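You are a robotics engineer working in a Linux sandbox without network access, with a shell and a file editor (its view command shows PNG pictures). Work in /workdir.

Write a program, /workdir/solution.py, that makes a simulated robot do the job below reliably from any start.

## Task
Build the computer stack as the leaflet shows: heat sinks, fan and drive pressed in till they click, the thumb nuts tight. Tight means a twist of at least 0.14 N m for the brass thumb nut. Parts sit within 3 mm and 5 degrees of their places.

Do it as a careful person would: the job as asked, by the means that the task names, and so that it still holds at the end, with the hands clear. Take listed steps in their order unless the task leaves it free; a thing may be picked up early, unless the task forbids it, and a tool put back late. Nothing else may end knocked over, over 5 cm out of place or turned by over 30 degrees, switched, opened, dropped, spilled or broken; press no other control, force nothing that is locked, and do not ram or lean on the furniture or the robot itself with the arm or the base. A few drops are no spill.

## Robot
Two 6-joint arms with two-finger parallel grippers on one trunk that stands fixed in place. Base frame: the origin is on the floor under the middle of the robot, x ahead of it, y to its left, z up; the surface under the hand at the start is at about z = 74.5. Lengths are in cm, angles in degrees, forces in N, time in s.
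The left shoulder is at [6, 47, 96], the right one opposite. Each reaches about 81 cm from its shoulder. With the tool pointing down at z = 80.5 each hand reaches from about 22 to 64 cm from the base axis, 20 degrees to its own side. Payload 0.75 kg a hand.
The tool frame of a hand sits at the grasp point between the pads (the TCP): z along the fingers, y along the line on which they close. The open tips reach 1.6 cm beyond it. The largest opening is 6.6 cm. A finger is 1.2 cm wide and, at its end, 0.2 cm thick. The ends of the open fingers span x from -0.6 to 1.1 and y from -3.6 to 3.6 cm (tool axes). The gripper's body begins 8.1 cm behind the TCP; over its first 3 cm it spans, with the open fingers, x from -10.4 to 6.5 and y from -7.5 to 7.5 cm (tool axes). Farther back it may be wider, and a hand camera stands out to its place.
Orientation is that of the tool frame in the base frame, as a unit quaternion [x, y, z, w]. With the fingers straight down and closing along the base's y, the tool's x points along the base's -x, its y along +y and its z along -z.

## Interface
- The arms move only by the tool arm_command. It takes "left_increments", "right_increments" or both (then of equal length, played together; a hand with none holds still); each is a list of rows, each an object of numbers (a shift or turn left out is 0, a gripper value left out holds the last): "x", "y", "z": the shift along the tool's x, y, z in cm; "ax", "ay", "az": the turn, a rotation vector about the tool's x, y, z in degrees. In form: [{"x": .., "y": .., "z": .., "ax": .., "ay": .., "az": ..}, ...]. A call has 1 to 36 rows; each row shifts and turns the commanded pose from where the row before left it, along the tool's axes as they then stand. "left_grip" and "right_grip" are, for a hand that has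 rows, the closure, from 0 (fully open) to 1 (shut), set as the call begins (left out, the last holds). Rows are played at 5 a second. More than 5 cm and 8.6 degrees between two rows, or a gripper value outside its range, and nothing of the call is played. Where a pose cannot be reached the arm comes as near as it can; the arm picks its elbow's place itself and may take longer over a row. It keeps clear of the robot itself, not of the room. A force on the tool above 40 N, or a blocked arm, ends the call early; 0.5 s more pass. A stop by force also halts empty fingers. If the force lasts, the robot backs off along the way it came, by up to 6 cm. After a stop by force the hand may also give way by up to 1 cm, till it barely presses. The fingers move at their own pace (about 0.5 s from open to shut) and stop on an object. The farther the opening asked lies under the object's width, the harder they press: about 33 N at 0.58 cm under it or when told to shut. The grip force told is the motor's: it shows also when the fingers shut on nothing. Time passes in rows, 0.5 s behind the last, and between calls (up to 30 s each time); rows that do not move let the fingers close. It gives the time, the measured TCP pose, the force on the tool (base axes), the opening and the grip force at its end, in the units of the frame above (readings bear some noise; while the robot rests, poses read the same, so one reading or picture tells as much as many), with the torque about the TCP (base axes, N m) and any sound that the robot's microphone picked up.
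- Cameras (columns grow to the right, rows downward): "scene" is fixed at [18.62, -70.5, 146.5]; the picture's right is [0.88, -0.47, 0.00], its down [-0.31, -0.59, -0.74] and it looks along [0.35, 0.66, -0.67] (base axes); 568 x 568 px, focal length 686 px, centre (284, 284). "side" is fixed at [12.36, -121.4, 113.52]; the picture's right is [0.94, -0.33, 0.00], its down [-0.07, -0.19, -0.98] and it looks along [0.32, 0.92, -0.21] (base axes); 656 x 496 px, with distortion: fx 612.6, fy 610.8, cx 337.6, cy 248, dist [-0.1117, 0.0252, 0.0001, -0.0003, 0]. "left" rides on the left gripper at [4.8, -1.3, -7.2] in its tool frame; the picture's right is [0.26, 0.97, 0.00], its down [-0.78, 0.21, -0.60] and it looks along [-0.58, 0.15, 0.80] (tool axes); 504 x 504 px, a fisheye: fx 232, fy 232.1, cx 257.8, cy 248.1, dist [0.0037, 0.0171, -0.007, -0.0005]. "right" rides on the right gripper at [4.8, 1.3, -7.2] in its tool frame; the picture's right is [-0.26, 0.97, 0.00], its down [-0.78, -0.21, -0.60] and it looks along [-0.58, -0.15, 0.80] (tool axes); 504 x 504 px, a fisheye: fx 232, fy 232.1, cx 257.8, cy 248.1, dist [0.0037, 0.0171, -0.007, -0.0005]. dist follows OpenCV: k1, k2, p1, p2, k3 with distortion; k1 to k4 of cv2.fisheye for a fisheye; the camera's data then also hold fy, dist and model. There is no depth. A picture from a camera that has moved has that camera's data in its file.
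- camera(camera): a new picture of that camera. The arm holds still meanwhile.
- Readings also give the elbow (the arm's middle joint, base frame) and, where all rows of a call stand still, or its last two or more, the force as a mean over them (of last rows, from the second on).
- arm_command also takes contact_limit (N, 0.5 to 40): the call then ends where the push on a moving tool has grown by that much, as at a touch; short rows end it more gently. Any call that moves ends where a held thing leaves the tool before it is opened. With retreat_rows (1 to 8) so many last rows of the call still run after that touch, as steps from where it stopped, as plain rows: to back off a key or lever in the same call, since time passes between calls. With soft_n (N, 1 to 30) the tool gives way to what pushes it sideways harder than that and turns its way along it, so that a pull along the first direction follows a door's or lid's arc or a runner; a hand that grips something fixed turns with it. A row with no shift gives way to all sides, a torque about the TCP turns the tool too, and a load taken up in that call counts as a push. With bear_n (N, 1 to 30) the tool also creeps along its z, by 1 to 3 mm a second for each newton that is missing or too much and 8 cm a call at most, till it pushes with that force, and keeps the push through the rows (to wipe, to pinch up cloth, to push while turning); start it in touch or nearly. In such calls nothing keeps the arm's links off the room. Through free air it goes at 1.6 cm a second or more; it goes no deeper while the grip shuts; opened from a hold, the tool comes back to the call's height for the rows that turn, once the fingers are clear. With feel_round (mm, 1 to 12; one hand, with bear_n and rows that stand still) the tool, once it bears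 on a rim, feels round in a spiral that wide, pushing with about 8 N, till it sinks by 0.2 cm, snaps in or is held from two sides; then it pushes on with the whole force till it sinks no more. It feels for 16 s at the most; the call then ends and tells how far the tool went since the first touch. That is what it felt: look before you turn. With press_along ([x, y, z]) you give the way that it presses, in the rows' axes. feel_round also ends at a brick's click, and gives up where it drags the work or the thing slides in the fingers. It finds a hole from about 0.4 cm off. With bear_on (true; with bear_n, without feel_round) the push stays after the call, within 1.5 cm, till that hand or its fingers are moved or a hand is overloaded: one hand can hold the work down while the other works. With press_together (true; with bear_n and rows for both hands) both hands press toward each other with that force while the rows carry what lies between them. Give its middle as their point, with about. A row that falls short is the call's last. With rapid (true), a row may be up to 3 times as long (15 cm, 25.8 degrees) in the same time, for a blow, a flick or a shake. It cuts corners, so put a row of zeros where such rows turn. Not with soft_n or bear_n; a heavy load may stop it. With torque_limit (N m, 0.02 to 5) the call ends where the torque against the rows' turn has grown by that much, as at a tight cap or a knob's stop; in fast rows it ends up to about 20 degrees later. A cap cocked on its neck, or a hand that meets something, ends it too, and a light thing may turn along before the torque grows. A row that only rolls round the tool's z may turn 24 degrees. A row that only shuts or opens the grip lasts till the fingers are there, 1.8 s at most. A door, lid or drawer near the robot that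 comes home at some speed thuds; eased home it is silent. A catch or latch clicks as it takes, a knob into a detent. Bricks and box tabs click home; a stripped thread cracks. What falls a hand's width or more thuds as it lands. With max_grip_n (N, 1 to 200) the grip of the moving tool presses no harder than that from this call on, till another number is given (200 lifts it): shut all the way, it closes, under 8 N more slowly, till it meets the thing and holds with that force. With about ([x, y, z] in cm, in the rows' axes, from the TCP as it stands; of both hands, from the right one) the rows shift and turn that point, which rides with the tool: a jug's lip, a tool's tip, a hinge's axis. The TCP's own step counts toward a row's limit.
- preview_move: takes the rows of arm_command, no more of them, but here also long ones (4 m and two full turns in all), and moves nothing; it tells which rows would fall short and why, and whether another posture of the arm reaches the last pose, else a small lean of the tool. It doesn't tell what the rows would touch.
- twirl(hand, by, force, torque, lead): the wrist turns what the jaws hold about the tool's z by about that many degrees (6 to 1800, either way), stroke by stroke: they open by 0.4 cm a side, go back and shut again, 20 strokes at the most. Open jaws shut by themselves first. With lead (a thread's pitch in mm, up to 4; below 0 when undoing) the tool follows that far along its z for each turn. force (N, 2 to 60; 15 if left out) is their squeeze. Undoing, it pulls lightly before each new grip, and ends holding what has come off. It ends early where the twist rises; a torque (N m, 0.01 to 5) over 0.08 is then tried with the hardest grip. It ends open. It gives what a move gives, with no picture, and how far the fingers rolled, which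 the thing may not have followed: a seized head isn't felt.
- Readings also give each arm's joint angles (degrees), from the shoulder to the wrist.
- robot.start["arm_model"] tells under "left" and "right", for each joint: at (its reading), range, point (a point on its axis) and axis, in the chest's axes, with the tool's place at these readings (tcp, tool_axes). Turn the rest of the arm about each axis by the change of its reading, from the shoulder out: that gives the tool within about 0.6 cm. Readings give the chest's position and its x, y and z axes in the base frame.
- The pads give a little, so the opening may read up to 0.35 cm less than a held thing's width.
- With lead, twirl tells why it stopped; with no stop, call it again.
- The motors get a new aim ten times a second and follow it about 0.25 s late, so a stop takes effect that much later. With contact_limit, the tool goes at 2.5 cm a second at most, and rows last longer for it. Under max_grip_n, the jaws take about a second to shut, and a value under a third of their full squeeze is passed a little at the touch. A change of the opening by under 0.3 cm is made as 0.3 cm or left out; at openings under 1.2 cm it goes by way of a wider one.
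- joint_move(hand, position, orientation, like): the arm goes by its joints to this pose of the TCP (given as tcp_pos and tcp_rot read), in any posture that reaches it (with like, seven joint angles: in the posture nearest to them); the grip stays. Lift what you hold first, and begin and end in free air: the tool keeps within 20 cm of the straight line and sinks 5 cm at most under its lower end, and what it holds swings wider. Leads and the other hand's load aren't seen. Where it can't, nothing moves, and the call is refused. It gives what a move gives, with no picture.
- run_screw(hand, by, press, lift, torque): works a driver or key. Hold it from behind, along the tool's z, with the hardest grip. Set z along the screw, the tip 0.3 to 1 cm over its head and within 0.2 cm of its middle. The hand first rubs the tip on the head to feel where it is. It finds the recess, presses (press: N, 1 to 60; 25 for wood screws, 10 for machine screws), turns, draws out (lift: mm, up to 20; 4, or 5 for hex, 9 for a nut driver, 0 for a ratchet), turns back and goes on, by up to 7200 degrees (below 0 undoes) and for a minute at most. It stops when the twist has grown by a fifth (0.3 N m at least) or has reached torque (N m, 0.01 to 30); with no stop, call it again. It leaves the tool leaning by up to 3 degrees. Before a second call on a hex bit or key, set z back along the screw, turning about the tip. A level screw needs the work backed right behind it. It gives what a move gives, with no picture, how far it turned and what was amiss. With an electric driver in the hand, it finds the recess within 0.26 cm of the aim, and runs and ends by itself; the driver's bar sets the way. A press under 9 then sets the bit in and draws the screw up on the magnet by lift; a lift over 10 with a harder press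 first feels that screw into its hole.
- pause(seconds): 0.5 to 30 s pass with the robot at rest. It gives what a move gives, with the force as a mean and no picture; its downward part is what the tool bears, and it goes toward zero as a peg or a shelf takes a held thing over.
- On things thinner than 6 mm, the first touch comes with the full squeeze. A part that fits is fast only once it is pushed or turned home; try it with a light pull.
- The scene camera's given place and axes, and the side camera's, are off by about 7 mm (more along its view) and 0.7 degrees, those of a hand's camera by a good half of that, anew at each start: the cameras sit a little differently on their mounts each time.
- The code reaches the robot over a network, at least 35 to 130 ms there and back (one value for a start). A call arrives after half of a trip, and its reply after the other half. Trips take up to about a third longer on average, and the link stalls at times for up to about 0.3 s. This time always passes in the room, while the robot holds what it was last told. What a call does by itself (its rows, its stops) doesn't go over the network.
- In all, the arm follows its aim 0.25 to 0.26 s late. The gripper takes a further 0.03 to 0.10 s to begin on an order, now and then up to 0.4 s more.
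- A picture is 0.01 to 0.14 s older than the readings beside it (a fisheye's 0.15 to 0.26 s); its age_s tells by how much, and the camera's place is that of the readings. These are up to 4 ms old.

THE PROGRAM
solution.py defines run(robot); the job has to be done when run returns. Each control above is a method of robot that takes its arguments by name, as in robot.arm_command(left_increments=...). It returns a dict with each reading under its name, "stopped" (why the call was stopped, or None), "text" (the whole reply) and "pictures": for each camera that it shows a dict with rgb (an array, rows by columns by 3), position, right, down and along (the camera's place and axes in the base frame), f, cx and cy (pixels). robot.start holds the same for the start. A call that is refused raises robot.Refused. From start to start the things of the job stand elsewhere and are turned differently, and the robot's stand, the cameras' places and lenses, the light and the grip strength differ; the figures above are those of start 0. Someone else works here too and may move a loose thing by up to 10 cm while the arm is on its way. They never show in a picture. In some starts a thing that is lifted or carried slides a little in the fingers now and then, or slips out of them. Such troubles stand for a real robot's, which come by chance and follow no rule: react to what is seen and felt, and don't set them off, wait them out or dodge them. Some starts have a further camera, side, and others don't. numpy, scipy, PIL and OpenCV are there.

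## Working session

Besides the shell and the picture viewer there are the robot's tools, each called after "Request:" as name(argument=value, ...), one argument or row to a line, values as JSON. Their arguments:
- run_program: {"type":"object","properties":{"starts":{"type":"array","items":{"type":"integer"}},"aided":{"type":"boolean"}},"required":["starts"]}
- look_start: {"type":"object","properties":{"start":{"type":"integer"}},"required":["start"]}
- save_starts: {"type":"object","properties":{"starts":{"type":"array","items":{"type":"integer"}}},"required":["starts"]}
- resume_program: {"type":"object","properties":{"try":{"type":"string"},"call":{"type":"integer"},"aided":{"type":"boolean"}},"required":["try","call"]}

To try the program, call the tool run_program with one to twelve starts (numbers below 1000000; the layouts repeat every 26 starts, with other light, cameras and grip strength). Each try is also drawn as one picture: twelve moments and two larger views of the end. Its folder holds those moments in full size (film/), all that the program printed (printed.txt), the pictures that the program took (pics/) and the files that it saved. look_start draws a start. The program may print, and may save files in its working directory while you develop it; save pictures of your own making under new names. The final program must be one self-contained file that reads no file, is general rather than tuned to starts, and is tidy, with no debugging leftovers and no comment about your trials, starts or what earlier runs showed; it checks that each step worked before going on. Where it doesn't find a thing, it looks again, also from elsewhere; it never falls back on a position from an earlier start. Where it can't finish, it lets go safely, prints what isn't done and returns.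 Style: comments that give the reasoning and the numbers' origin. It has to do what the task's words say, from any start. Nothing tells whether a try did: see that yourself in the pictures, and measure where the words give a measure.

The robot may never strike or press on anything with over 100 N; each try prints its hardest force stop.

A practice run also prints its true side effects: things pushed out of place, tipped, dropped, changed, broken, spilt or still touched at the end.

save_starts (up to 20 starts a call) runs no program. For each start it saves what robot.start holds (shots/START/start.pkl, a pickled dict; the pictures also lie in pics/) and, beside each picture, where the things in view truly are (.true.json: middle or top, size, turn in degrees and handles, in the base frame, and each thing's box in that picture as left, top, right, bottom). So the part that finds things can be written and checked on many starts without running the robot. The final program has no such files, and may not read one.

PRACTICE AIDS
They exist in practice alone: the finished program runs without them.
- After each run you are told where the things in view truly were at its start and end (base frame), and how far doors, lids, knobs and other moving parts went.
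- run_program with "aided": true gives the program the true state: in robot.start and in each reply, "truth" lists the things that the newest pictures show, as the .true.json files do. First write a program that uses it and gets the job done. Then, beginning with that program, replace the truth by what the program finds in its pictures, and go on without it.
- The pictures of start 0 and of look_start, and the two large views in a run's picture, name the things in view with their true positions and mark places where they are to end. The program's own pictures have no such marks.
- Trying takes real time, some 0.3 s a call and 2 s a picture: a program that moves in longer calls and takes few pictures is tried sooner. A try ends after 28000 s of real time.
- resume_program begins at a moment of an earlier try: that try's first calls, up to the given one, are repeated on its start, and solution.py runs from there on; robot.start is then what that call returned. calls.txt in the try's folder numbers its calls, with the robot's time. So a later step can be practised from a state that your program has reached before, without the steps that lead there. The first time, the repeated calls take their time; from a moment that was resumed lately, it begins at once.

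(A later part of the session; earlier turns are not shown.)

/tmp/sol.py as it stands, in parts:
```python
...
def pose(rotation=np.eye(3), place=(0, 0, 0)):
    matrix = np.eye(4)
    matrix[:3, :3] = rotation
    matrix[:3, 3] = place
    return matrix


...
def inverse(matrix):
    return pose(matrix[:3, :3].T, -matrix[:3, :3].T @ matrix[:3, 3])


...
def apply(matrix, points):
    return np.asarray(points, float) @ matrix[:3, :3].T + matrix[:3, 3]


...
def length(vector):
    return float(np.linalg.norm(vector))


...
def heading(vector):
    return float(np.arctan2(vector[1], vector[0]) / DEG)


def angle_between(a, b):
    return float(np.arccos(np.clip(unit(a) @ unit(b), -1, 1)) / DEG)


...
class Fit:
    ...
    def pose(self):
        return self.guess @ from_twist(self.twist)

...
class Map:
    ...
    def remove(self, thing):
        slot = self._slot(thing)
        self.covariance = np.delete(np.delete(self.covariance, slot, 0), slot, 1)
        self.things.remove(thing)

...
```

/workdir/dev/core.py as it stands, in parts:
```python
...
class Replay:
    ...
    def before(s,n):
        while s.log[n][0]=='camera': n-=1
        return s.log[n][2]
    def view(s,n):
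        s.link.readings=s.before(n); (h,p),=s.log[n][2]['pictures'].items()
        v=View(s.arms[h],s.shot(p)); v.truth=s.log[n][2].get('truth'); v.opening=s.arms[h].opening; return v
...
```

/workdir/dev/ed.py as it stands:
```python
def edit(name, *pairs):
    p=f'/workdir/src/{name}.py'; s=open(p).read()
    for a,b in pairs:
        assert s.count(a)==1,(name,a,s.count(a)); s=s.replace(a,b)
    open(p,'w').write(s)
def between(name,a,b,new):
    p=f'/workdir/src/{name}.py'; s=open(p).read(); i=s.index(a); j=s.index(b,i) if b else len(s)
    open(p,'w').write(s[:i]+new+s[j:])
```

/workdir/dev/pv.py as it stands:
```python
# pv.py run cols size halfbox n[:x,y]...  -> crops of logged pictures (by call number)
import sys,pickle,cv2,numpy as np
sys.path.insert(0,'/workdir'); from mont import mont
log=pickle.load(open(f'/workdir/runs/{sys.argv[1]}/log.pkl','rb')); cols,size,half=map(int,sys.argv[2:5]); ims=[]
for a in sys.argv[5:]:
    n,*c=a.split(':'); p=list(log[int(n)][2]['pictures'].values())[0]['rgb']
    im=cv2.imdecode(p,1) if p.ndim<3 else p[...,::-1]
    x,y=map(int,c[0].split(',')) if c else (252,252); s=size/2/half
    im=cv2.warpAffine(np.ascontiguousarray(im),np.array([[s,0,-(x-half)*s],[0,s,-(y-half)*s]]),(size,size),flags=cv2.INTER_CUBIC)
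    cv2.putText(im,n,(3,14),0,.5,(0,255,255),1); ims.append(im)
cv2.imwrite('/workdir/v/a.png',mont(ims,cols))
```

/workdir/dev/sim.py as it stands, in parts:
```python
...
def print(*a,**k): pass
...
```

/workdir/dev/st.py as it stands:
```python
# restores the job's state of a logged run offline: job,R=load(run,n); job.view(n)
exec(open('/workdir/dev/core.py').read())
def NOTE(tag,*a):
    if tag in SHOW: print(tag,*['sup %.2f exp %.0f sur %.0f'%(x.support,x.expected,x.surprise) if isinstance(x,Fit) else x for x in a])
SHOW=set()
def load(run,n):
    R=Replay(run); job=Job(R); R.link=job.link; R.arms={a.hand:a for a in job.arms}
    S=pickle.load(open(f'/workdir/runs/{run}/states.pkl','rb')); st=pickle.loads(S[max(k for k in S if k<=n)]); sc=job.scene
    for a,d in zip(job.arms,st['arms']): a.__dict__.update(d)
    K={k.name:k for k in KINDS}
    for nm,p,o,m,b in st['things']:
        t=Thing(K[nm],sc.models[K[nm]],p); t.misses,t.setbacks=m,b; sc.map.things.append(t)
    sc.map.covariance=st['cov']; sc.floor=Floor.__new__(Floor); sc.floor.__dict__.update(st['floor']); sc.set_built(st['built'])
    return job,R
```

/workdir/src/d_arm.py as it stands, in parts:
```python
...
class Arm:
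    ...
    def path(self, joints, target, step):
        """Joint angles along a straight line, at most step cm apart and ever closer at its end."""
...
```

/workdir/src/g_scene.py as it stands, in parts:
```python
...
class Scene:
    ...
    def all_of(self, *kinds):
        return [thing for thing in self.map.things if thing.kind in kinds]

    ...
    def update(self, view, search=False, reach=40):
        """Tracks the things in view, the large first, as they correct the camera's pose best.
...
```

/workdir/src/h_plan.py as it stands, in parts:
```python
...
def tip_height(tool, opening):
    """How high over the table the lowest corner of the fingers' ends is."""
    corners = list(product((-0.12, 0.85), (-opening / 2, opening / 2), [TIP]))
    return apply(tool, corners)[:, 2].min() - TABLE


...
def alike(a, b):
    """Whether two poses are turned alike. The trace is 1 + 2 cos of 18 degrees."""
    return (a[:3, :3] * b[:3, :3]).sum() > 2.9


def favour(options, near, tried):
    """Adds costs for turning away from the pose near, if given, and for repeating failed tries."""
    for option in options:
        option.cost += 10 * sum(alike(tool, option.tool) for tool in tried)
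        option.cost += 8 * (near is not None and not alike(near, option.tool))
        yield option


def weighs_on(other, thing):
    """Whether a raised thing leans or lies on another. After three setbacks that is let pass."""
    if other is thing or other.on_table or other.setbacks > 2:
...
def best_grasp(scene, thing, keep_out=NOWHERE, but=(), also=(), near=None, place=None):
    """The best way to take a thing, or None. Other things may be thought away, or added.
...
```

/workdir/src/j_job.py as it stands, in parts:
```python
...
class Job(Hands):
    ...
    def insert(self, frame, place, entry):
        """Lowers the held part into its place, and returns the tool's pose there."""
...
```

View /workdir/v/a.png

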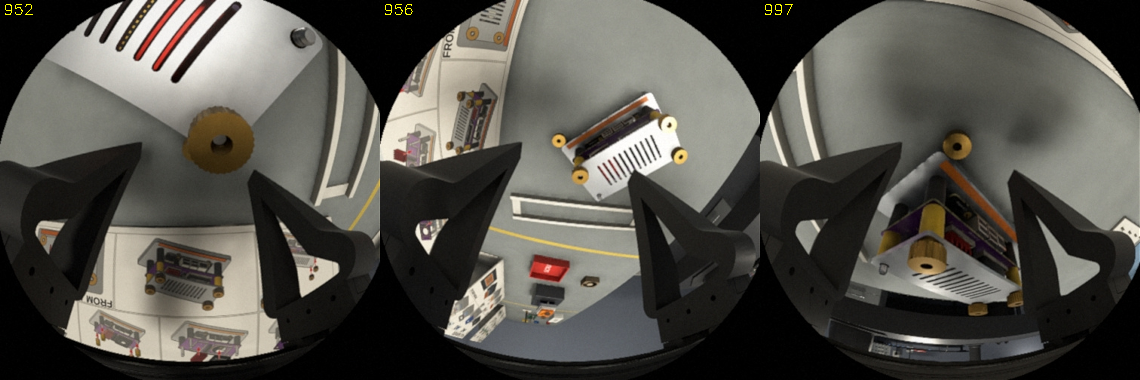

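```bash
cd /workdir && python dev/pv.py 044_start168 3 380 200 496 508 510 521 557 647 | tail -1
```

```text
(no output)
```

View /workdir/v/a.png

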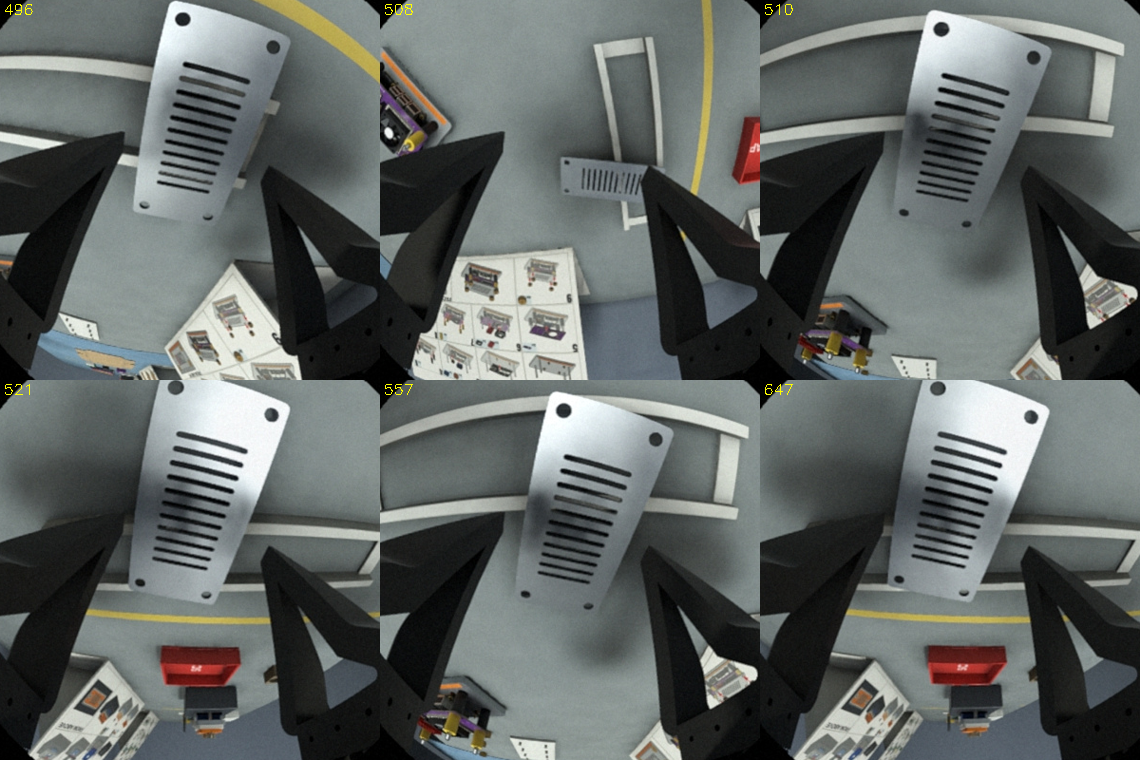

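```bash
cd /workdir && cat > /tmp/e.py <<'E'
import sys; sys.path.insert(0,'/workdir/dev')
from ed import *
edit('h_plan',('''    """Adds costs for turning away from the pose near, if given, and for repeating failed tries."""
    for option in options:
        option.cost += 10 * sum(alike(tool, option.tool) for tool in tried)
''','''    """Adds costs for turning away from the pose near, if given, and for repeating failed tries.

    Those count both by their turn and by their place, since a rail may lie beside a board.
    """
    for option in options:
        for tool in tried:
            apart = length((tool - option.tool)[:3] @ (PAD_X, 0, TIP, 1))
            option.cost += 10 * alike(tool, option.tool) + 10 * (apart < 0.7)
'''))
E
python /tmp/e.py; cat > /tmp/t.py <<'E'
exec(open('/workdir/dev/st.py').read())
job,R=load('044_start168',506)
sc=job.scene; p=sc.all_of(PANEL)[0]; sc.map.remove(p); sc.upset.add(PANEL)
for n in (508,510):
    job.link.readings=R.before(n); sc.update(R.view(n),search=True)
p=sc.all_of(PANEL)[0]; print(p.middle,angle_between(p.pose[:3,2],UP))
for k in range(7):
    g=best_grasp(sc,p,place=STEPS[14][1]); print(round(g.cost,1),apply(inverse(p.pose)@g.tool,(PAD_X,0,TIP)).round(2),round(heading(g.tool[:3,0])),tip_height(g.tool,6.6).round(2)); p.tried.append(g.tool); p.setbacks+=1
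E
python /tmp/t.py 2>&1 | tail -9; awk '/step 1[5-8]/{f=1} f' runs/044_start158/notes.txt | grep -E " (grasp|trouble|step|rest) " | cut -c1-110 | head -20
```

```text
[55.57 33.57 75.68] 8.676131399878226
0.1 [ 0.   -0.   -0.45] 80 0.42
5.1 [ 1.5   0.   -0.45] -100 0.64
14.6 [-1.5   0.   -0.45] 80 0.2
19.6 [ 3.    0.   -0.45] -100 0.86
30.1 [ 0.   -0.   -0.45] 80 0.42
33.4 [-3.04 -0.   -0.45] -100 0.09
38.2 [ 1.56  0.   -0.45] -101 0.55
509 t895 step 15
511 t902 grasp left thumb nut [47.13  5.09 75.09] 0.00 0.03
601 t1059 step 16
603 t1066 grasp left thumb nut [39.24  2.12 75.08] 0.00 0.02
691 t1230 step 17
694 t1245 grasp right thumb nut [ 67.07 -12.11  75.09] 9.80 37.99
703 t1257 rest right thumb nut [46.  10.  74.5] 1.40
712 t1278 grasp left thumb nut [45.97 10.04 75.1 ] 0.00 0.00
798 t1424 step 18
798 t1424 trouble the thumb nut can't be reached
798 t1424 trouble the thumb nut can't be reached
801 t1440 grasp right thumb nut [62.99 -1.68 75.08] 13.70 43.99
809 t1454 rest right thumb nut [46.   8.5 74.5] 0.47
818 t1479 grasp left thumb nut [45.88  8.51 75.1 ] 0.00 0.01
913 t1636 step 19
```

```bash
cd /workdir && cat > solution.py <<'E'
DROPS={'main board':.8,'add-on board':.9,'top panel':1,'fan':.3,'drive':.3,'large heat sink':.3,'small heat sink':.3,'thumb nut':.2,'any':.06}
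exec(open('/workdir/dev/harness.py').read())
E
cp -r src /tmp/src_045
```

```text
(no output)
```

Request:
run_program(
  starts=[169,170,171,172,173,174,175,176,177,178,179,180],
  aided=true,
)

```text
start 169: the program ran to its end; ended at 2150 s after 1209 calls; force stops 0; side effects: none; picture: runs/045_start169/film.png
truly, at the start (base frame, cm): stack frame middle [50.1, 7.3, 78.2], turned 82.0 degrees; main board middle [33.5, 17.7, 75.4], turned -91.0 degrees; add-on board middle [41.6, 30.5, 76.2], turned -99.0 degrees; vented top panel middle [50.7, 29.0, 75.8], turned -99.0 degrees; long spacer middle [49.6, -15.6, 76.6], turned 110.0 degrees; short spacer middle [66.5, -10.9, 75.6], turned -65.0 degrees; long spacer middle [29.2, -22.2, 76.0], turned 30.0 degrees; short spacer middle [42.7, -9.3, 75.6], turned 112.0 degrees; long spacer middle [40.6, -13.2, 76.0], turned -73.0 degrees; short spacer middle [34.6, -19.5, 75.6], turned 115.0 degrees; long spacer middle [58.5, 3.3, 76.0], turned -133.0 degrees; short spacer middle [37.0, -24.7, 75.6], turned 178.0 degrees; large heat sink middle [62.3, -9.1, 75.3], turned -7.0 degrees; small heat sink middle [57.6, -4.5, 75.2], turned 132.0 degrees; small fan middle [64.8, 7.5, 75.1], turned -74.0 degrees; finned drive middle [43.2, 19.0, 75.1], turned 88.0 degrees
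truly, at the end (base frame, cm): stack frame middle [45.4, 14.5, 78.2], turned 10.0 degrees; main board middle [45.4, 14.5, 77.1], turned 10.0 degrees; add-on board middle [45.4, 14.5, 79.1], turned 9.0 degrees; vented top panel middle [45.4, 14.5, 81.1], turned 10.0 degrees; long spacer middle [40.4, 11.4, 77.1], turned 45.0 degrees; short spacer middle [50.6, 17.6, 79.8], turned -54.0 degrees; long spacer middle [39.5, 15.7, 77.1], turned -122.0 degrees; short spacer middle [39.6, 15.7, 79.8], turned -31.0 degrees; long spacer middle [51.3, 13.3, 77.1], turned -14.0 degrees; short spacer middle [40.3, 11.4, 79.8], turned 45.0 degrees; long spacer middle [50.5, 17.7, 77.1], turned -77.0 degrees; short spacer middle [51.3, 13.3, 79.8], turned -127.0 degrees; large heat sink middle [44.3, 15.3, 77.3], turned -170.0 degrees; small heat sink middle [48.5, 15.2, 77.2], turned -80.0 degrees; small fan middle [43.1, 14.1, 79.4], turned -81.0 degrees; finned drive middle [48.1, 14.9, 79.4], turned -171.0 degrees
main board: the main board slipped out of the fingers
small heat sink: the small heat sink isn't where it was
small heat sink: the small heat sink slipped out of the fingers
long spacer: the long spacer slipped out of the fingers
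add-on board: the add-on board slipped out of the fingers
top panel: the top panel slipped out of the fingers
thumb nut: the frame isn't where it was
calls 1210 sim 2150 real 2141 cpu 267 mem 282

start 170: the program ran to its end; ended at 1978 s after 1179 calls; force stops 0; side effects: none; picture: runs/045_start170/film.png
truly, at the start (base frame, cm): stack frame middle [36.7, 8.1, 78.2], turned 105.0 degrees; main board middle [28.2, 28.1, 76.8], turned 0.0 degrees; add-on board middle [39.9, 31.1, 76.2], turned -89.0 degrees; vented top panel middle [49.1, 31.2, 75.8], turned -89.0 degrees; long spacer middle [53.9, -0.1, 76.0], turned -70.0 degrees; short spacer middle [37.4, -3.0, 75.6], turned 22.0 degrees; long spacer middle [27.5, 8.1, 76.0], turned 164.0 degrees; short spacer middle [61.7, -22.3, 75.6], turned -85.0 degrees; long spacer middle [49.3, -0.2, 76.0], turned 105.0 degrees; short spacer middle [37.4, -10.0, 75.6], turned 119.0 degrees; long spacer middle [38.8, -29.0, 76.0], turned -36.0 degrees; short spacer middle [44.8, -16.5, 76.2], turned 132.0 degrees; large heat sink middle [32.3, -18.5, 75.3], turned 138.0 degrees; small heat sink middle [25.6, -27.4, 75.2], turned 108.0 degrees; small fan middle [53.2, 5.4, 75.1], turned -170.0 degrees; finned drive middle [52.5, 17.0, 75.1], turned 20.0 degrees
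truly, at the end (base frame, cm): stack frame middle [35.6, 9.1, 78.2], turned 86.0 degrees; main board middle [35.5, 9.1, 77.1], turned 86.0 degrees; add-on board middle [35.6, 9.1, 79.1], turned 86.0 degrees; vented top panel middle [35.6, 9.1, 81.1], turned -94.0 degrees; long spacer middle [33.8, 14.8, 77.1], turned 120.0 degrees; short spacer middle [37.4, 3.4, 79.8], turned -124.0 degrees; long spacer middle [37.4, 3.4, 77.1], turned 129.0 degrees; short spacer middle [33.8, 14.8, 79.8], turned 102.0 degrees; long spacer middle [33.0, 3.6, 77.1], turned 100.0 degrees; short spacer middle [33.0, 3.7, 79.8], turned 77.0 degrees; long spacer middle [38.1, 14.6, 77.1], turned 111.0 degrees; short spacer middle [38.2, 14.5, 79.8], turned -106.0 degrees; large heat sink middle [34.4, 8.2, 77.3], turned -4.0 degrees; small heat sink middle [35.5, 12.3, 77.2], turned 86.0 degrees; small fan middle [35.5, 6.8, 79.4], turned 176.0 degrees; finned drive middle [35.8, 11.8, 79.4], turned 86.0 degrees
main board: the main board slipped out of the fingers
long spacer: the long spacer slipped out of the fingers
add-on board: the add-on board slipped out of the fingers
drive: the drive slipped out of the fingers
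short spacer: the short spacer slipped out of the fingers
short spacer: the short spacer slipped out of the fingers
top panel: the top panel slipped out of the fingers
thumb nut: the thumb nut slipped out of the fingers
calls 1180 sim 1978 real 1962 cpu 197 mem 261

start 171: the program ran to its end; ended at 1820 s after 1102 calls; force stops 0; side effects: none; picture: runs/045_start171/film.png
truly, at the start (base frame, cm): stack frame middle [50.8, 26.3, 78.2], turned 103.0 degrees; main board middle [39.4, 29.8, 75.4], turned 94.0 degrees; add-on board middle [52.6, 43.9, 76.2], turned -80.0 degrees; vented top panel middle [61.6, 45.5, 75.8], turned -80.0 degrees; long spacer middle [38.5, -9.7, 76.0], turned 46.0 degrees; short spacer middle [59.8, 7.1, 75.6], turned -91.0 degrees; long spacer middle [42.5, -8.6, 76.0], turned -86.0 degrees; short spacer middle [44.9, 10.8, 75.6], turned 26.0 degrees; long spacer middle [28.4, -13.0, 76.0], turned 34.0 degrees; short spacer middle [41.4, -15.2, 75.6], turned 108.0 degrees; long spacer middle [50.0, 2.0, 76.6], turned 58.0 degrees; short spacer middle [28.9, -1.5, 75.6], turned -173.0 degrees; large heat sink middle [53.5, 11.4, 75.3], turned -40.0 degrees; small heat sink middle [42.4, 3.5, 75.2], turned 40.0 degrees; small fan middle [36.9, 6.6, 75.1], turned 135.0 degrees; finned drive middle [30.1, 26.6, 75.1], turned -74.0 degrees
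truly, at the end (base frame, cm): stack frame middle [50.6, 27.1, 78.2], turned 71.0 degrees; main board middle [50.6, 27.0, 77.1], turned 71.0 degrees; add-on board middle [50.6, 27.0, 79.1], turned 71.0 degrees; vented top panel middle [50.6, 27.0, 81.1], turned -109.0 degrees; long spacer middle [46.7, 22.4, 77.1], turned -18.0 degrees; short spacer middle [50.3, 33.1, 79.8], turned 54.0 degrees; long spacer middle [54.5, 31.6, 77.1], turned 16.0 degrees; short spacer middle [54.4, 31.7, 79.8], turned 157.0 degrees; long spacer middle [50.9, 21.1, 77.1], turned 5.0 degrees; short spacer middle [46.7, 22.5, 79.8], turned 74.0 degrees; long spacer middle [50.3, 33.0, 77.1], turned -139.0 degrees; short spacer middle [50.8, 21.0, 79.8], turned 22.0 degrees; large heat sink middle [49.3, 26.4, 77.3], turned 161.0 degrees; small heat sink middle [51.4, 30.1, 77.2], turned -19.0 degrees; small fan middle [49.8, 24.8, 79.4], turned 71.0 degrees; finned drive middle [51.4, 29.6, 79.4], turned 71.0 degrees
main board: the main board slipped out of the fingers
large heat sink: the large heat sink slipped out of the fingers
large heat sink: the large heat sink can't be reached
large heat sink: the large heat sink can't be reached
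fan: the fan slipped out of the fingers
top panel: the top panel slipped out of the fingers
thumb nut: the thumb nut slipped out of the fingers
calls 1103 sim 1820 real 1973 cpu 225 mem 267

start 172: the program ran to its end; ended at 1902 s after 1150 calls; force stops 0; side effects: none; picture: runs/045_start172/film.png
truly, at the start (base frame, cm): stack frame middle [57.1, 7.4, 78.2], turned -64.0 degrees; main board middle [40.3, 17.4, 75.4], turned -146.0 degrees; add-on board middle [45.8, 32.3, 76.2], turned -83.0 degrees; vented top panel middle [54.9, 33.4, 75.8], turned -83.0 degrees; long spacer middle [48.4, -3.8, 76.0], turned 60.0 degrees; short spacer middle [34.4, -7.3, 75.6], turned -136.0 degrees; long spacer middle [40.7, -28.2, 76.0], turned 154.0 degrees; short spacer middle [39.2, 3.0, 75.6], turned 131.0 degrees; long spacer middle [59.6, -28.1, 76.0], turned 61.0 degrees; short spacer middle [63.2, -23.1, 75.6], turned -172.0 degrees; long spacer middle [57.8, -18.0, 76.0], turned 7.0 degrees; short spacer middle [60.5, -14.0, 75.6], turned 32.0 degrees; large heat sink middle [42.4, -22.6, 75.3], turned -156.0 degrees; small heat sink middle [30.6, 0.9, 75.2], turned -43.0 degrees; small fan middle [28.9, 16.3, 75.1], turned -163.0 degrees; finned drive middle [36.8, 22.6, 75.1], turned -117.0 degrees
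truly, at the end (base frame, cm): stack frame middle [44.1, 14.7, 78.2], turned -47.0 degrees; main board middle [44.1, 14.7, 77.1], turned -47.0 degrees; add-on board middle [44.0, 14.6, 79.1], turned -47.0 degrees; vented top panel middle [44.1, 14.6, 81.1], turned -47.0 degrees; long spacer middle [49.5, 12.1, 77.1], turned 103.0 degrees; short spacer middle [46.3, 9.0, 79.8], turned -136.0 degrees; long spacer middle [38.7, 17.2, 77.1], turned 48.0 degrees; short spacer middle [38.7, 17.2, 79.8], turned -49.0 degrees; long spacer middle [46.3, 9.0, 77.1], turned 89.0 degrees; short spacer middle [49.5, 12.1, 79.8], turned -115.0 degrees; long spacer middle [41.9, 20.2, 77.1], turned -116.0 degrees; short spacer middle [41.9, 20.3, 79.8], turned -105.0 degrees; large heat sink middle [44.2, 16.1, 77.3], turned -137.0 degrees; small heat sink middle [46.5, 12.5, 77.2], turned 44.0 degrees; small fan middle [42.5, 16.3, 79.4], turned -47.0 degrees; finned drive middle [45.9, 12.7, 79.4], turned 133.0 degrees
main board: the main board slipped out of the fingers
add-on board: the add-on board slipped out of the fingers
add-on board: the fingers missed the add-on board
drive: the drive didn't click
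top panel: the top panel slipped out of the fingers
calls 1151 sim 1902 real 2122 cpu 231 mem 261

start 173: the program ran to its end; ended at 2531 s after 1336 calls; force stops 0; side effects: none; picture: runs/045_start173/film.png
truly, at the start (base frame, cm): stack frame middle [47.2, 8.6, 78.2], turned -168.0 degrees; main board middle [33.3, 21.3, 76.6], turned 158.0 degrees; add-on board middle [45.3, 23.2, 76.2], turned -86.0 degrees; vented top panel middle [54.5, 23.8, 75.8], turned -86.0 degrees; long spacer middle [27.4, 3.2, 76.0], turned -76.0 degrees; short spacer middle [43.5, -14.4, 75.6], turned 121.0 degrees; long spacer middle [66.3, -21.4, 76.0], turned -179.0 degrees; short spacer middle [58.2, 4.3, 75.6], turned 122.0 degrees; long spacer middle [52.7, -10.1, 76.0], turned 141.0 degrees; short spacer middle [29.5, -12.1, 75.6], turned 159.0 degrees; long spacer middle [60.2, -6.6, 76.0], turned 32.0 degrees; short spacer middle [56.3, -20.5, 75.6], turned 144.0 degrees; large heat sink middle [45.9, -8.9, 75.3], turned 155.0 degrees; small heat sink middle [40.7, 0.4, 75.2], turned 58.0 degrees; small fan middle [31.2, -20.5, 75.1], turned -1.0 degrees; finned drive middle [39.9, -5.4, 75.1], turned -130.0 degrees
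truly, at the end (base frame, cm): stack frame middle [40.3, 12.4, 78.2], turned 159.0 degrees; main board middle [40.3, 12.4, 77.1], turned 159.0 degrees; add-on board middle [40.3, 12.4, 79.1], turned 159.0 degrees; vented top panel middle [40.3, 12.5, 81.1], turned 159.0 degrees; long spacer middle [46.4, 12.4, 77.1], turned -172.0 degrees; short spacer middle [46.3, 12.5, 79.8], turned 178.0 degrees; long spacer middle [34.4, 12.5, 77.1], turned 99.0 degrees; short spacer middle [35.9, 16.5, 79.8], turned -80.0 degrees; long spacer middle [36.0, 16.5, 77.1], turned 0.0 degrees; short spacer middle [34.3, 12.5, 79.8], turned 151.0 degrees; long spacer middle [44.7, 8.4, 77.1], turned -33.0 degrees; short spacer middle [44.7, 8.4, 79.8], turned 168.0 degrees; large heat sink middle [40.8, 11.1, 77.3], turned 159.0 degrees; small heat sink middle [37.2, 13.4, 77.2], turned 159.0 degrees; small fan middle [42.4, 11.6, 79.4], turned 69.0 degrees; finned drive middle [37.8, 13.4, 79.4], turned 159.0 degrees
main board: the main board slipped out of the fingers
large heat sink: the large heat sink slipped out of the fingers
small heat sink: the small heat sink slipped out of the fingers
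long spacer: the long spacer can't be reached
long spacer: the long spacer can't be reached
long spacer: the long spacer can't be reached
fan: the fan slipped out of the fingers
drive: the drive slipped out of the fingers
top panel: the top panel slipped out of the fingers
thumb nut: the thumb nut slipped out of the fingers
thumb nut: the thumb nut slipped out of the fingers
calls 1337 sim 2531 real 2437 cpu 359 mem 325

start 174: the program ran to its end; ended at 1467 s after 824 calls; force stops 2, the hardest at 40 N; side effects: none; picture: runs/045_start174/film.png
truly, at the start (base frame, cm): stack frame middle [56.0, 0.8, 78.2], turned -80.0 degrees; main board middle [54.8, 18.6, 76.0], turned 93.0 degrees; add-on board middle [39.2, 18.6, 76.2], turned -90.0 degrees; vented top panel middle [48.4, 18.5, 75.8], turned -90.0 degrees; long spacer middle [42.1, -7.8, 76.0], turned 125.0 degrees; short spacer middle [58.1, -18.4, 75.6], turned 65.0 degrees; long spacer middle [34.2, -13.9, 76.0], turned 82.0 degrees; short spacer middle [37.7, -19.8, 75.6], turned -129.0 degrees; long spacer middle [60.1, -21.9, 76.0], turned 121.0 degrees; short spacer middle [36.3, -10.4, 75.6], turned 87.0 degrees; long spacer middle [44.8, 3.4, 76.0], turned 60.0 degrees; short spacer middle [46.4, -21.6, 76.2], turned 24.0 degrees; large heat sink middle [34.7, -27.7, 75.3], turned 60.0 degrees; small heat sink middle [49.2, -32.6, 75.2], turned 90.0 degrees; small fan middle [29.9, -6.9, 75.1], turned 175.0 degrees; finned drive middle [41.2, -1.5, 75.1], turned -130.0 degrees
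truly, at the end (base frame, cm): stack frame middle [37.6, 6.2, 78.2], turned -15.0 degrees; main board middle [37.5, 6.2, 77.1], turned -16.0 degrees; add-on board middle [37.5, 6.2, 79.1], turned -16.0 degrees; vented top panel middle [42.2, 17.2, 75.4], turned 179.0 degrees; long spacer middle [32.7, 9.8, 77.1], turned -12.0 degrees; short spacer middle [43.5, 6.7, 79.8], turned 150.0 degrees; long spacer middle [42.3, 2.6, 77.1], turned 96.0 degrees; short spacer middle [31.5, 5.6, 79.8], turned 130.0 degrees; long spacer middle [43.5, 6.8, 77.1], turned -135.0 degrees; short spacer middle [42.3, 2.5, 79.8], turned 104.0 degrees; long spacer middle [31.6, 5.5, 77.1], turned -1.0 degrees; short spacer middle [32.7, 9.8, 79.8], turned -101.0 degrees; large heat sink middle [36.8, 7.4, 77.3], turned 164.0 degrees; small heat sink middle [40.7, 5.5, 77.2], turned -16.0 degrees; small fan middle [35.3, 6.8, 79.3], turned 164.0 degrees; finned drive middle [40.1, 5.5, 79.3], turned 164.0 degrees
main board: the main board slipped out of the fingers
large heat sink: the large heat sink isn't where it was
fan: the fan slipped out of the fingers
short spacer: the short spacer slipped out of the fingers
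top panel: the top panel slipped out of the fingers
top panel: the arm was stopped
top panel: the fingers missed the top panel
top panel: the fingers missed the top panel
top panel: the fingers missed the top panel
top panel: the fingers missed the top panel
top panel: the fingers missed the top panel
top panel: the arm was stopped
top panel: the fingers missed the top panel
top panel: the fingers missed the top panel
not done: top panel, thumb nut, thumb nut, thumb nut, thumb nut
calls 825 sim 1467 real 1516 cpu 243 mem 292

start 175: the program ran to its end; ended at 2025 s after 1182 calls; force stops 0; side effects: none; picture: runs/045_start175/film.png
truly, at the start (base frame, cm): stack frame middle [41.2, 17.3, 78.2], turned -127.0 degrees; main board middle [47.8, 30.4, 76.4], turned -2.0 degrees; add-on board middle [40.0, 43.5, 76.2], turned -85.0 degrees; vented top panel middle [49.2, 44.4, 75.8], turned -85.0 degrees; long spacer middle [48.9, -3.6, 76.6], turned 79.0 degrees; short spacer middle [54.7, -7.2, 75.2], turned -81.0 degrees; long spacer middle [38.9, -5.0, 76.0], turned -164.0 degrees; short spacer middle [32.7, -13.4, 75.6], turned -136.0 degrees; long spacer middle [56.9, -11.9, 76.0], turned -126.0 degrees; short spacer middle [56.0, 16.3, 75.6], turned -80.0 degrees; long spacer middle [37.2, -0.1, 76.0], turned 83.0 degrees; short spacer middle [55.0, 21.8, 75.6], turned 91.0 degrees; large heat sink middle [33.1, 29.1, 75.3], turned 30.0 degrees; small heat sink middle [28.9, -13.8, 75.2], turned -48.0 degrees; small fan middle [55.5, 29.5, 75.1], turned 44.0 degrees; finned drive middle [45.5, 31.6, 75.1], turned -79.0 degrees
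truly, at the end (base frame, cm): stack frame middle [40.7, 17.7, 78.2], turned -147.0 degrees; main board middle [40.7, 17.7, 77.1], turned -147.0 degrees; add-on board middle [40.7, 17.7, 79.1], turned -147.0 degrees; vented top panel middle [40.7, 17.8, 81.1], turned 33.0 degrees; long spacer middle [37.2, 12.9, 77.1], turned 37.0 degrees; short spacer middle [37.2, 12.9, 79.8], turned 93.0 degrees; long spacer middle [34.9, 16.6, 77.1], turned 3.0 degrees; short spacer middle [46.6, 19.0, 79.8], turned 77.0 degrees; long spacer middle [46.6, 19.0, 77.1], turned -60.0 degrees; short spacer middle [44.2, 22.6, 79.8], turned 72.0 degrees; long spacer middle [44.3, 22.7, 77.1], turned -168.0 degrees; short spacer middle [34.8, 16.5, 79.8], turned -57.0 degrees; large heat sink middle [42.1, 17.4, 77.3], turned 123.0 degrees; small heat sink middle [38.2, 15.8, 77.2], turned 33.0 degrees; small fan middle [42.6, 19.0, 79.4], turned -147.0 degrees; finned drive middle [38.4, 16.3, 79.4], turned 33.0 degrees
main board: the main board slipped out of the fingers
small heat sink: the small heat sink slipped out of the fingers
long spacer: the long spacer slipped out of the fingers
add-on board: the add-on board slipped out of the fingers
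short spacer: the short spacer slipped out of the fingers
short spacer: the short spacer slipped out of the fingers
top panel: the top panel slipped out of the fingers
thumb nut: the thumb nut slipped out of the fingers
thumb nut: the thumb nut slipped out of the fingers
calls 1183 sim 2025 real 2009 cpu 204 mem 316

start 176: the program ran to its end; ended at 2304 s after 1253 calls; force stops 0; side effects: none; picture: runs/045_start176/film.png
truly, at the start (base frame, cm): stack frame middle [51.1, 2.6, 78.2], turned -95.0 degrees; main board middle [30.8, 26.0, 76.6], turned 7.0 degrees; add-on board middle [41.3, 22.3, 76.2], turned -89.0 degrees; vented top panel middle [50.5, 22.5, 75.8], turned -89.0 degrees; long spacer middle [58.5, 11.5, 76.0], turned 180.0 degrees; short spacer middle [29.1, -24.8, 75.6], turned 66.0 degrees; long spacer middle [38.6, -26.0, 76.0], turned -149.0 degrees; short spacer middle [67.4, -29.4, 75.6], turned -140.0 degrees; long spacer middle [35.9, -13.8, 76.0], turned 151.0 degrees; short spacer middle [44.9, -8.1, 75.6], turned 169.0 degrees; long spacer middle [64.7, -24.6, 76.0], turned 156.0 degrees; short spacer middle [30.8, -9.2, 75.6], turned 46.0 degrees; large heat sink middle [42.5, -3.4, 75.3], turned -11.0 degrees; small heat sink middle [62.5, -3.2, 75.2], turned -160.0 degrees; small fan middle [42.1, 10.5, 75.1], turned 4.0 degrees; finned drive middle [30.4, 10.2, 75.1], turned 102.0 degrees
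truly, at the end (base frame, cm): stack frame middle [38.0, 11.5, 78.2], turned -46.0 degrees; main board middle [37.9, 11.5, 77.1], turned -46.0 degrees; add-on board middle [37.9, 11.5, 79.1], turned -46.0 degrees; vented top panel middle [37.9, 11.5, 81.1], turned 134.0 degrees; long spacer middle [43.4, 9.0, 77.1], turned -136.0 degrees; short spacer middle [40.3, 5.9, 79.8], turned 79.0 degrees; long spacer middle [40.3, 5.9, 77.1], turned -116.0 degrees; short spacer middle [43.4, 9.0, 79.8], turned 141.0 degrees; long spacer middle [32.5, 13.9, 77.1], turned 16.0 degrees; short spacer middle [35.6, 17.0, 79.8], turned 20.0 degrees; long spacer middle [35.6, 17.0, 77.1], turned 21.0 degrees; short spacer middle [32.4, 13.9, 79.8], turned -91.0 degrees; large heat sink middle [37.9, 12.9, 77.3], turned 134.0 degrees; small heat sink middle [40.3, 9.3, 77.2], turned 44.0 degrees; small fan middle [36.3, 13.1, 79.4], turned 134.0 degrees; finned drive middle [39.8, 9.6, 79.4], turned 134.0 degrees
main board: the main board slipped out of the fingers
small heat sink: the small heat sink isn't where it was
add-on board: the add-on board slipped out of the fingers
short spacer: the short spacer slipped out of the fingers
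short spacer: the short spacer slipped out of the fingers
top panel: the top panel slipped out of the fingers
thumb nut: the thumb nut slipped out of the fingers
thumb nut: the thumb nut slipped out of the fingers
calls 1254 sim 2304 real 2233 cpu 280 mem 290

start 177: the program ran to its end; ended at 1942 s after 1157 calls; force stops 0; side effects: none; picture: runs/045_start177/film.png
truly, at the start (base frame, cm): stack frame middle [47.5, 13.4, 78.2], turned -98.0 degrees; main board middle [33.2, 41.8, 75.4], turned 178.0 degrees; add-on board middle [46.4, 33.6, 76.2], turned -90.0 degrees; vented top panel middle [55.6, 33.6, 75.8], turned -90.0 degrees; long spacer middle [61.2, 9.0, 76.0], turned 35.0 degrees; short spacer middle [35.5, -22.4, 75.6], turned -159.0 degrees; long spacer middle [60.7, -15.1, 76.0], turned 35.0 degrees; short spacer middle [63.0, -18.6, 75.6], turned -16.0 degrees; long spacer middle [32.9, -5.8, 76.0], turned -36.0 degrees; short spacer middle [30.3, -11.9, 75.6], turned -151.0 degrees; long spacer middle [46.3, 2.1, 76.0], turned 61.0 degrees; short spacer middle [35.7, -18.7, 75.6], turned 8.0 degrees; large heat sink middle [31.0, 17.5, 75.3], turned -165.0 degrees; small heat sink middle [53.5, -23.8, 75.2], turned 4.0 degrees; small fan middle [37.0, 16.6, 75.1], turned -101.0 degrees; finned drive middle [61.1, 13.7, 75.1], turned 77.0 degrees
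truly, at the end (base frame, cm): stack frame middle [44.6, 16.3, 78.2], turned -136.0 degrees; main board middle [44.6, 16.2, 77.1], turned -136.0 degrees; add-on board middle [44.7, 16.3, 79.1], turned -136.0 degrees; vented top panel middle [44.6, 16.3, 81.1], turned 44.0 degrees; long spacer middle [42.2, 10.8, 77.1], turned -56.0 degrees; short spacer middle [50.2, 18.6, 79.8], turned -68.0 degrees; long spacer middle [50.1, 18.6, 77.1], turned 123.0 degrees; short spacer middle [42.1, 10.7, 79.8], turned -47.0 degrees; long spacer middle [47.0, 21.8, 77.1], turned -111.0 degrees; short spacer middle [47.1, 21.7, 79.8], turned -27.0 degrees; long spacer middle [39.1, 13.9, 77.1], turned -92.0 degrees; short spacer middle [39.1, 13.9, 79.8], turned -48.0 degrees; large heat sink middle [46.1, 16.2, 77.3], turned 134.0 degrees; small heat sink middle [42.5, 13.8, 77.2], turned 44.0 degrees; small fan middle [46.3, 17.9, 79.4], turned 135.0 degrees; finned drive middle [42.7, 14.4, 79.4], turned 44.0 degrees
main board: the main board slipped out of the fingers
small heat sink: the small heat sink slipped out of the fingers
small heat sink: the small heat sink doesn't go into its place
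add-on board: the add-on board slipped out of the fingers
short spacer: the short spacer isn't where it was
short spacer: the short spacer slipped out of the fingers
top panel: the top panel slipped out of the fingers
thumb nut: the thumb nut slipped out of the fingers
calls 1158 sim 1942 real 1979 cpu 224 mem 259

start 178: the program ran to its end; ended at 1229 s after 680 calls; force stops 0; side effects: none; picture: runs/045_start178/film.png
truly, at the start (base frame, cm): stack frame middle [52.5, 15.8, 78.2], turned -114.0 degrees; main board middle [39.0, 43.2, 76.2], turned 97.0 degrees; add-on board middle [50.7, 37.6, 76.2], turned -94.0 degrees; vented top panel middle [59.9, 36.9, 75.8], turned -94.0 degrees; long spacer middle [41.4, -24.5, 76.0], turned 154.0 degrees; short spacer middle [28.6, 5.3, 75.6], turned 75.0 degrees; long spacer middle [47.2, -5.3, 76.6], turned 41.0 degrees; short spacer middle [33.8, -25.8, 75.6], turned 26.0 degrees; long spacer middle [49.0, 4.1, 76.0], turned 75.0 degrees; short spacer middle [63.9, 2.2, 75.6], turned -162.0 degrees; long spacer middle [40.5, -21.2, 76.0], turned 78.0 degrees; short spacer middle [63.4, -14.2, 75.6], turned 143.0 degrees; large heat sink middle [40.0, 26.6, 75.3], turned -40.0 degrees; small heat sink middle [39.2, -5.5, 75.2], turned -126.0 degrees; small fan middle [41.2, 8.4, 75.1], turned 53.0 degrees; finned drive middle [59.6, 0.2, 75.1], turned -17.0 degrees
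truly, at the end (base frame, cm): stack frame middle [48.7, 19.6, 78.2], turned -94.0 degrees; main board middle [48.6, 19.6, 77.1], turned -94.0 degrees; add-on board middle [48.7, 19.7, 79.1], turned -94.0 degrees; vented top panel middle [40.3, 22.5, 74.6], turned -94.0 degrees; long spacer middle [46.8, 25.4, 77.1], turned -32.0 degrees; short spacer middle [46.8, 25.4, 79.8], turned -65.0 degrees; long spacer middle [50.5, 13.8, 77.1], turned -71.0 degrees; short spacer middle [51.2, 25.0, 79.8], turned 170.0 degrees; long spacer middle [51.2, 25.0, 77.1], turned -124.0 degrees; short spacer middle [46.0, 14.2, 79.8], turned -56.0 degrees; long spacer middle [46.0, 14.2, 77.1], turned 65.0 degrees; short spacer middle [50.4, 13.8, 79.8], turned 134.0 degrees; large heat sink middle [49.7, 20.5, 77.3], turned -94.0 degrees; small heat sink middle [48.6, 16.4, 77.2], turned -94.0 degrees; small fan middle [48.9, 21.9, 79.3], turned -94.0 degrees; finned drive middle [48.5, 17.0, 79.3], turned -94.0 degrees
main board: the main board slipped out of the fingers
small heat sink: the small heat sink isn't where it was
small heat sink: the small heat sink slipped out of the fingers
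long spacer: the long spacer slipped out of the fingers
add-on board: the add-on board slipped out of the fingers
top panel: the top panel slipped out of the fingers
top panel: the top panel can't be reached
top panel: the top panel can't be reached
top panel: the top panel can't be reached
top panel: the top panel can't be reached
top panel: the top panel can't be reached
top panel: the top panel can't be reached
top panel: the top panel can't be reached
top panel: the top panel can't be reached
top panel: the top panel can't be reached
not done: top panel, thumb nut, thumb nut, thumb nut, thumb nut
calls 681 sim 1229 real 1306 cpu 197 mem 282

start 179: the program ran to its end; ended at 3355 s after 1309 calls; force stops 0; side effects: none; picture: runs/045_start179/film.png
truly, at the start (base frame, cm): stack frame middle [40.3, 18.9, 78.2], turned 80.0 degrees; main board middle [38.0, 35.0, 76.6], turned -91.0 degrees; add-on board middle [46.8, 40.8, 76.2], turned -75.0 degrees; vented top panel middle [55.7, 43.2, 75.8], turned -75.0 degrees; long spacer middle [57.0, 9.1, 76.0], turned 40.0 degrees; short spacer middle [53.0, 25.9, 75.6], turned 66.0 degrees; long spacer middle [32.4, 7.0, 76.0], turned 46.0 degrees; short spacer middle [49.1, -9.2, 76.2], turned 19.0 degrees; long spacer middle [48.3, -18.8, 76.0], turned 67.0 degrees; short spacer middle [29.6, -2.4, 75.6], turned 66.0 degrees; long spacer middle [53.2, 0.6, 76.0], turned -117.0 degrees; short spacer middle [57.1, -8.3, 75.6], turned 114.0 degrees; large heat sink middle [49.1, 10.8, 75.3], turned 79.0 degrees; small heat sink middle [33.0, -12.6, 75.2], turned 69.0 degrees; small fan middle [34.4, -7.7, 75.1], turned 167.0 degrees; finned drive middle [28.1, -12.6, 75.1], turned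 -75.0 degrees
truly, at the end (base frame, cm): stack frame middle [40.3, 19.0, 78.2], turned 80.0 degrees; main board middle [40.3, 19.0, 77.1], turned 80.0 degrees; add-on board middle [39.8, 19.2, 82.4], turned 82.0 degrees; vented top panel middle [55.7, 43.2, 75.8], turned -75.0 degrees; long spacer middle [37.1, 13.9, 77.1], turned -62.0 degrees; short spacer middle [53.0, 25.9, 75.6], turned 66.0 degrees; long spacer middle [41.5, 13.1, 77.1], turned 3.0 degrees; short spacer middle [49.1, -9.2, 76.2], turned 19.0 degrees; long spacer middle [43.4, 24.1, 77.1], turned -167.0 degrees; short spacer middle [29.6, -2.4, 75.6], turned 66.0 degrees; long spacer middle [39.1, 24.8, 77.1], turned 21.0 degrees; short spacer middle [57.1, -8.3, 75.6], turned 114.0 degrees; large heat sink middle [39.1, 18.2, 77.3], turned 170.0 degrees; small heat sink middle [40.7, 22.2, 77.2], turned -100.0 degrees; small fan middle [34.4, -7.7, 75.1], turned 167.0 degrees; finned drive middle [28.1, -12.6, 75.1], turned -75.0 degrees
small heat sink: the small heat sink slipped out of the fingers
long spacer: the long spacer slipped out of the fingers
add-on board: the add-on board slipped out of the fingers
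add-on board: the add-on board slipped out of the fingers
add-on board: no add-on board can be seen
add-on board: no add-on board can be seen
add-on board: no add-on board can be seen
add-on board: no add-on board can be seen
add-on board: no add-on board can be seen
add-on board: no add-on board can be seen
add-on board: no add-on board can be seen
add-on board: no add-on board can be seen
not done: add-on board, fan, drive, short spacer, short spacer, short spacer, short spacer, top panel, thumb nut, thumb nut, thumb nut, thumb nut
calls 1310 sim 3355 real 2775 cpu 839 mem 283

start 180: the program ran to its end; ended at 2285 s after 1343 calls; force stops 0; side effects: none; picture: runs/045_start180/film.png
truly, at the start (base frame, cm): stack frame middle [49.5, 10.0, 78.2], turned -90.0 degrees; main board middle [35.7, 41.1, 75.4], turned 129.0 degrees; add-on board middle [48.4, 29.1, 76.2], turned -80.0 degrees; vented top panel middle [57.5, 30.6, 75.8], turned -80.0 degrees; long spacer middle [43.0, -2.5, 76.0], turned -110.0 degrees; short spacer middle [54.0, -23.7, 75.6], turned 112.0 degrees; long spacer middle [38.7, -10.7, 76.0], turned -15.0 degrees; short spacer middle [33.1, -19.3, 75.6], turned 94.0 degrees; long spacer middle [60.9, 9.6, 76.0], turned -85.0 degrees; short spacer middle [58.8, -11.6, 75.6], turned 150.0 degrees; long spacer middle [58.6, -20.0, 76.0], turned 36.0 degrees; short spacer middle [59.8, 3.5, 75.6], turned 107.0 degrees; large heat sink middle [31.1, 10.4, 75.3], turned -9.0 degrees; small heat sink middle [47.6, -1.2, 75.2], turned 111.0 degrees; small fan middle [61.8, 16.9, 75.1], turned -177.0 degrees; finned drive middle [36.5, 4.0, 75.1], turned 159.0 degrees
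truly, at the end (base frame, cm): stack frame middle [44.6, 13.2, 78.2], turned -167.0 degrees; main board middle [44.6, 13.1, 77.1], turned -167.0 degrees; add-on board middle [44.6, 13.2, 79.1], turned -167.0 degrees; vented top panel middle [44.6, 13.2, 81.1], turned 12.0 degrees; long spacer middle [38.7, 14.1, 77.1], turned 131.0 degrees; short spacer middle [38.6, 14.1, 79.8], turned 17.0 degrees; long spacer middle [50.5, 12.3, 77.1], turned 27.0 degrees; short spacer middle [49.5, 16.6, 79.8], turned -166.0 degrees; long spacer middle [39.7, 9.7, 77.1], turned 137.0 degrees; short spacer middle [50.5, 12.2, 79.8], turned -156.0 degrees; long spacer middle [49.5, 16.6, 77.1], turned 156.0 degrees; short spacer middle [39.6, 9.8, 79.8], turned 70.0 degrees; large heat sink middle [45.8, 12.4, 77.3], turned -77.0 degrees; small heat sink middle [41.5, 12.2, 77.2], turned -167.0 degrees; small fan middle [46.9, 13.7, 79.4], turned 13.0 degrees; finned drive middle [42.0, 12.6, 79.4], turned -167.0 degrees
main board: the main board slipped out of the fingers
large heat sink: the large heat sink slipped out of the fingers
small heat sink: the small heat sink isn't where it was
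small heat sink: the small heat sink slipped out of the fingers
add-on board: the add-on board slipped out of the fingers
add-on board: the fingers missed the add-on board
add-on board: the fingers missed the add-on board
fan: the fan slipped out of the fingers
short spacer: the short spacer slipped out of the fingers
top panel: the top panel slipped out of the fingers
thumb nut: the thumb nut slipped out of the fingers
thumb nut: the thumb nut slipped out of the fingers
thumb nut: the thumb nut slipped out of the fingers
calls 1344 sim 2285 real 2256 cpu 283 mem 282
```

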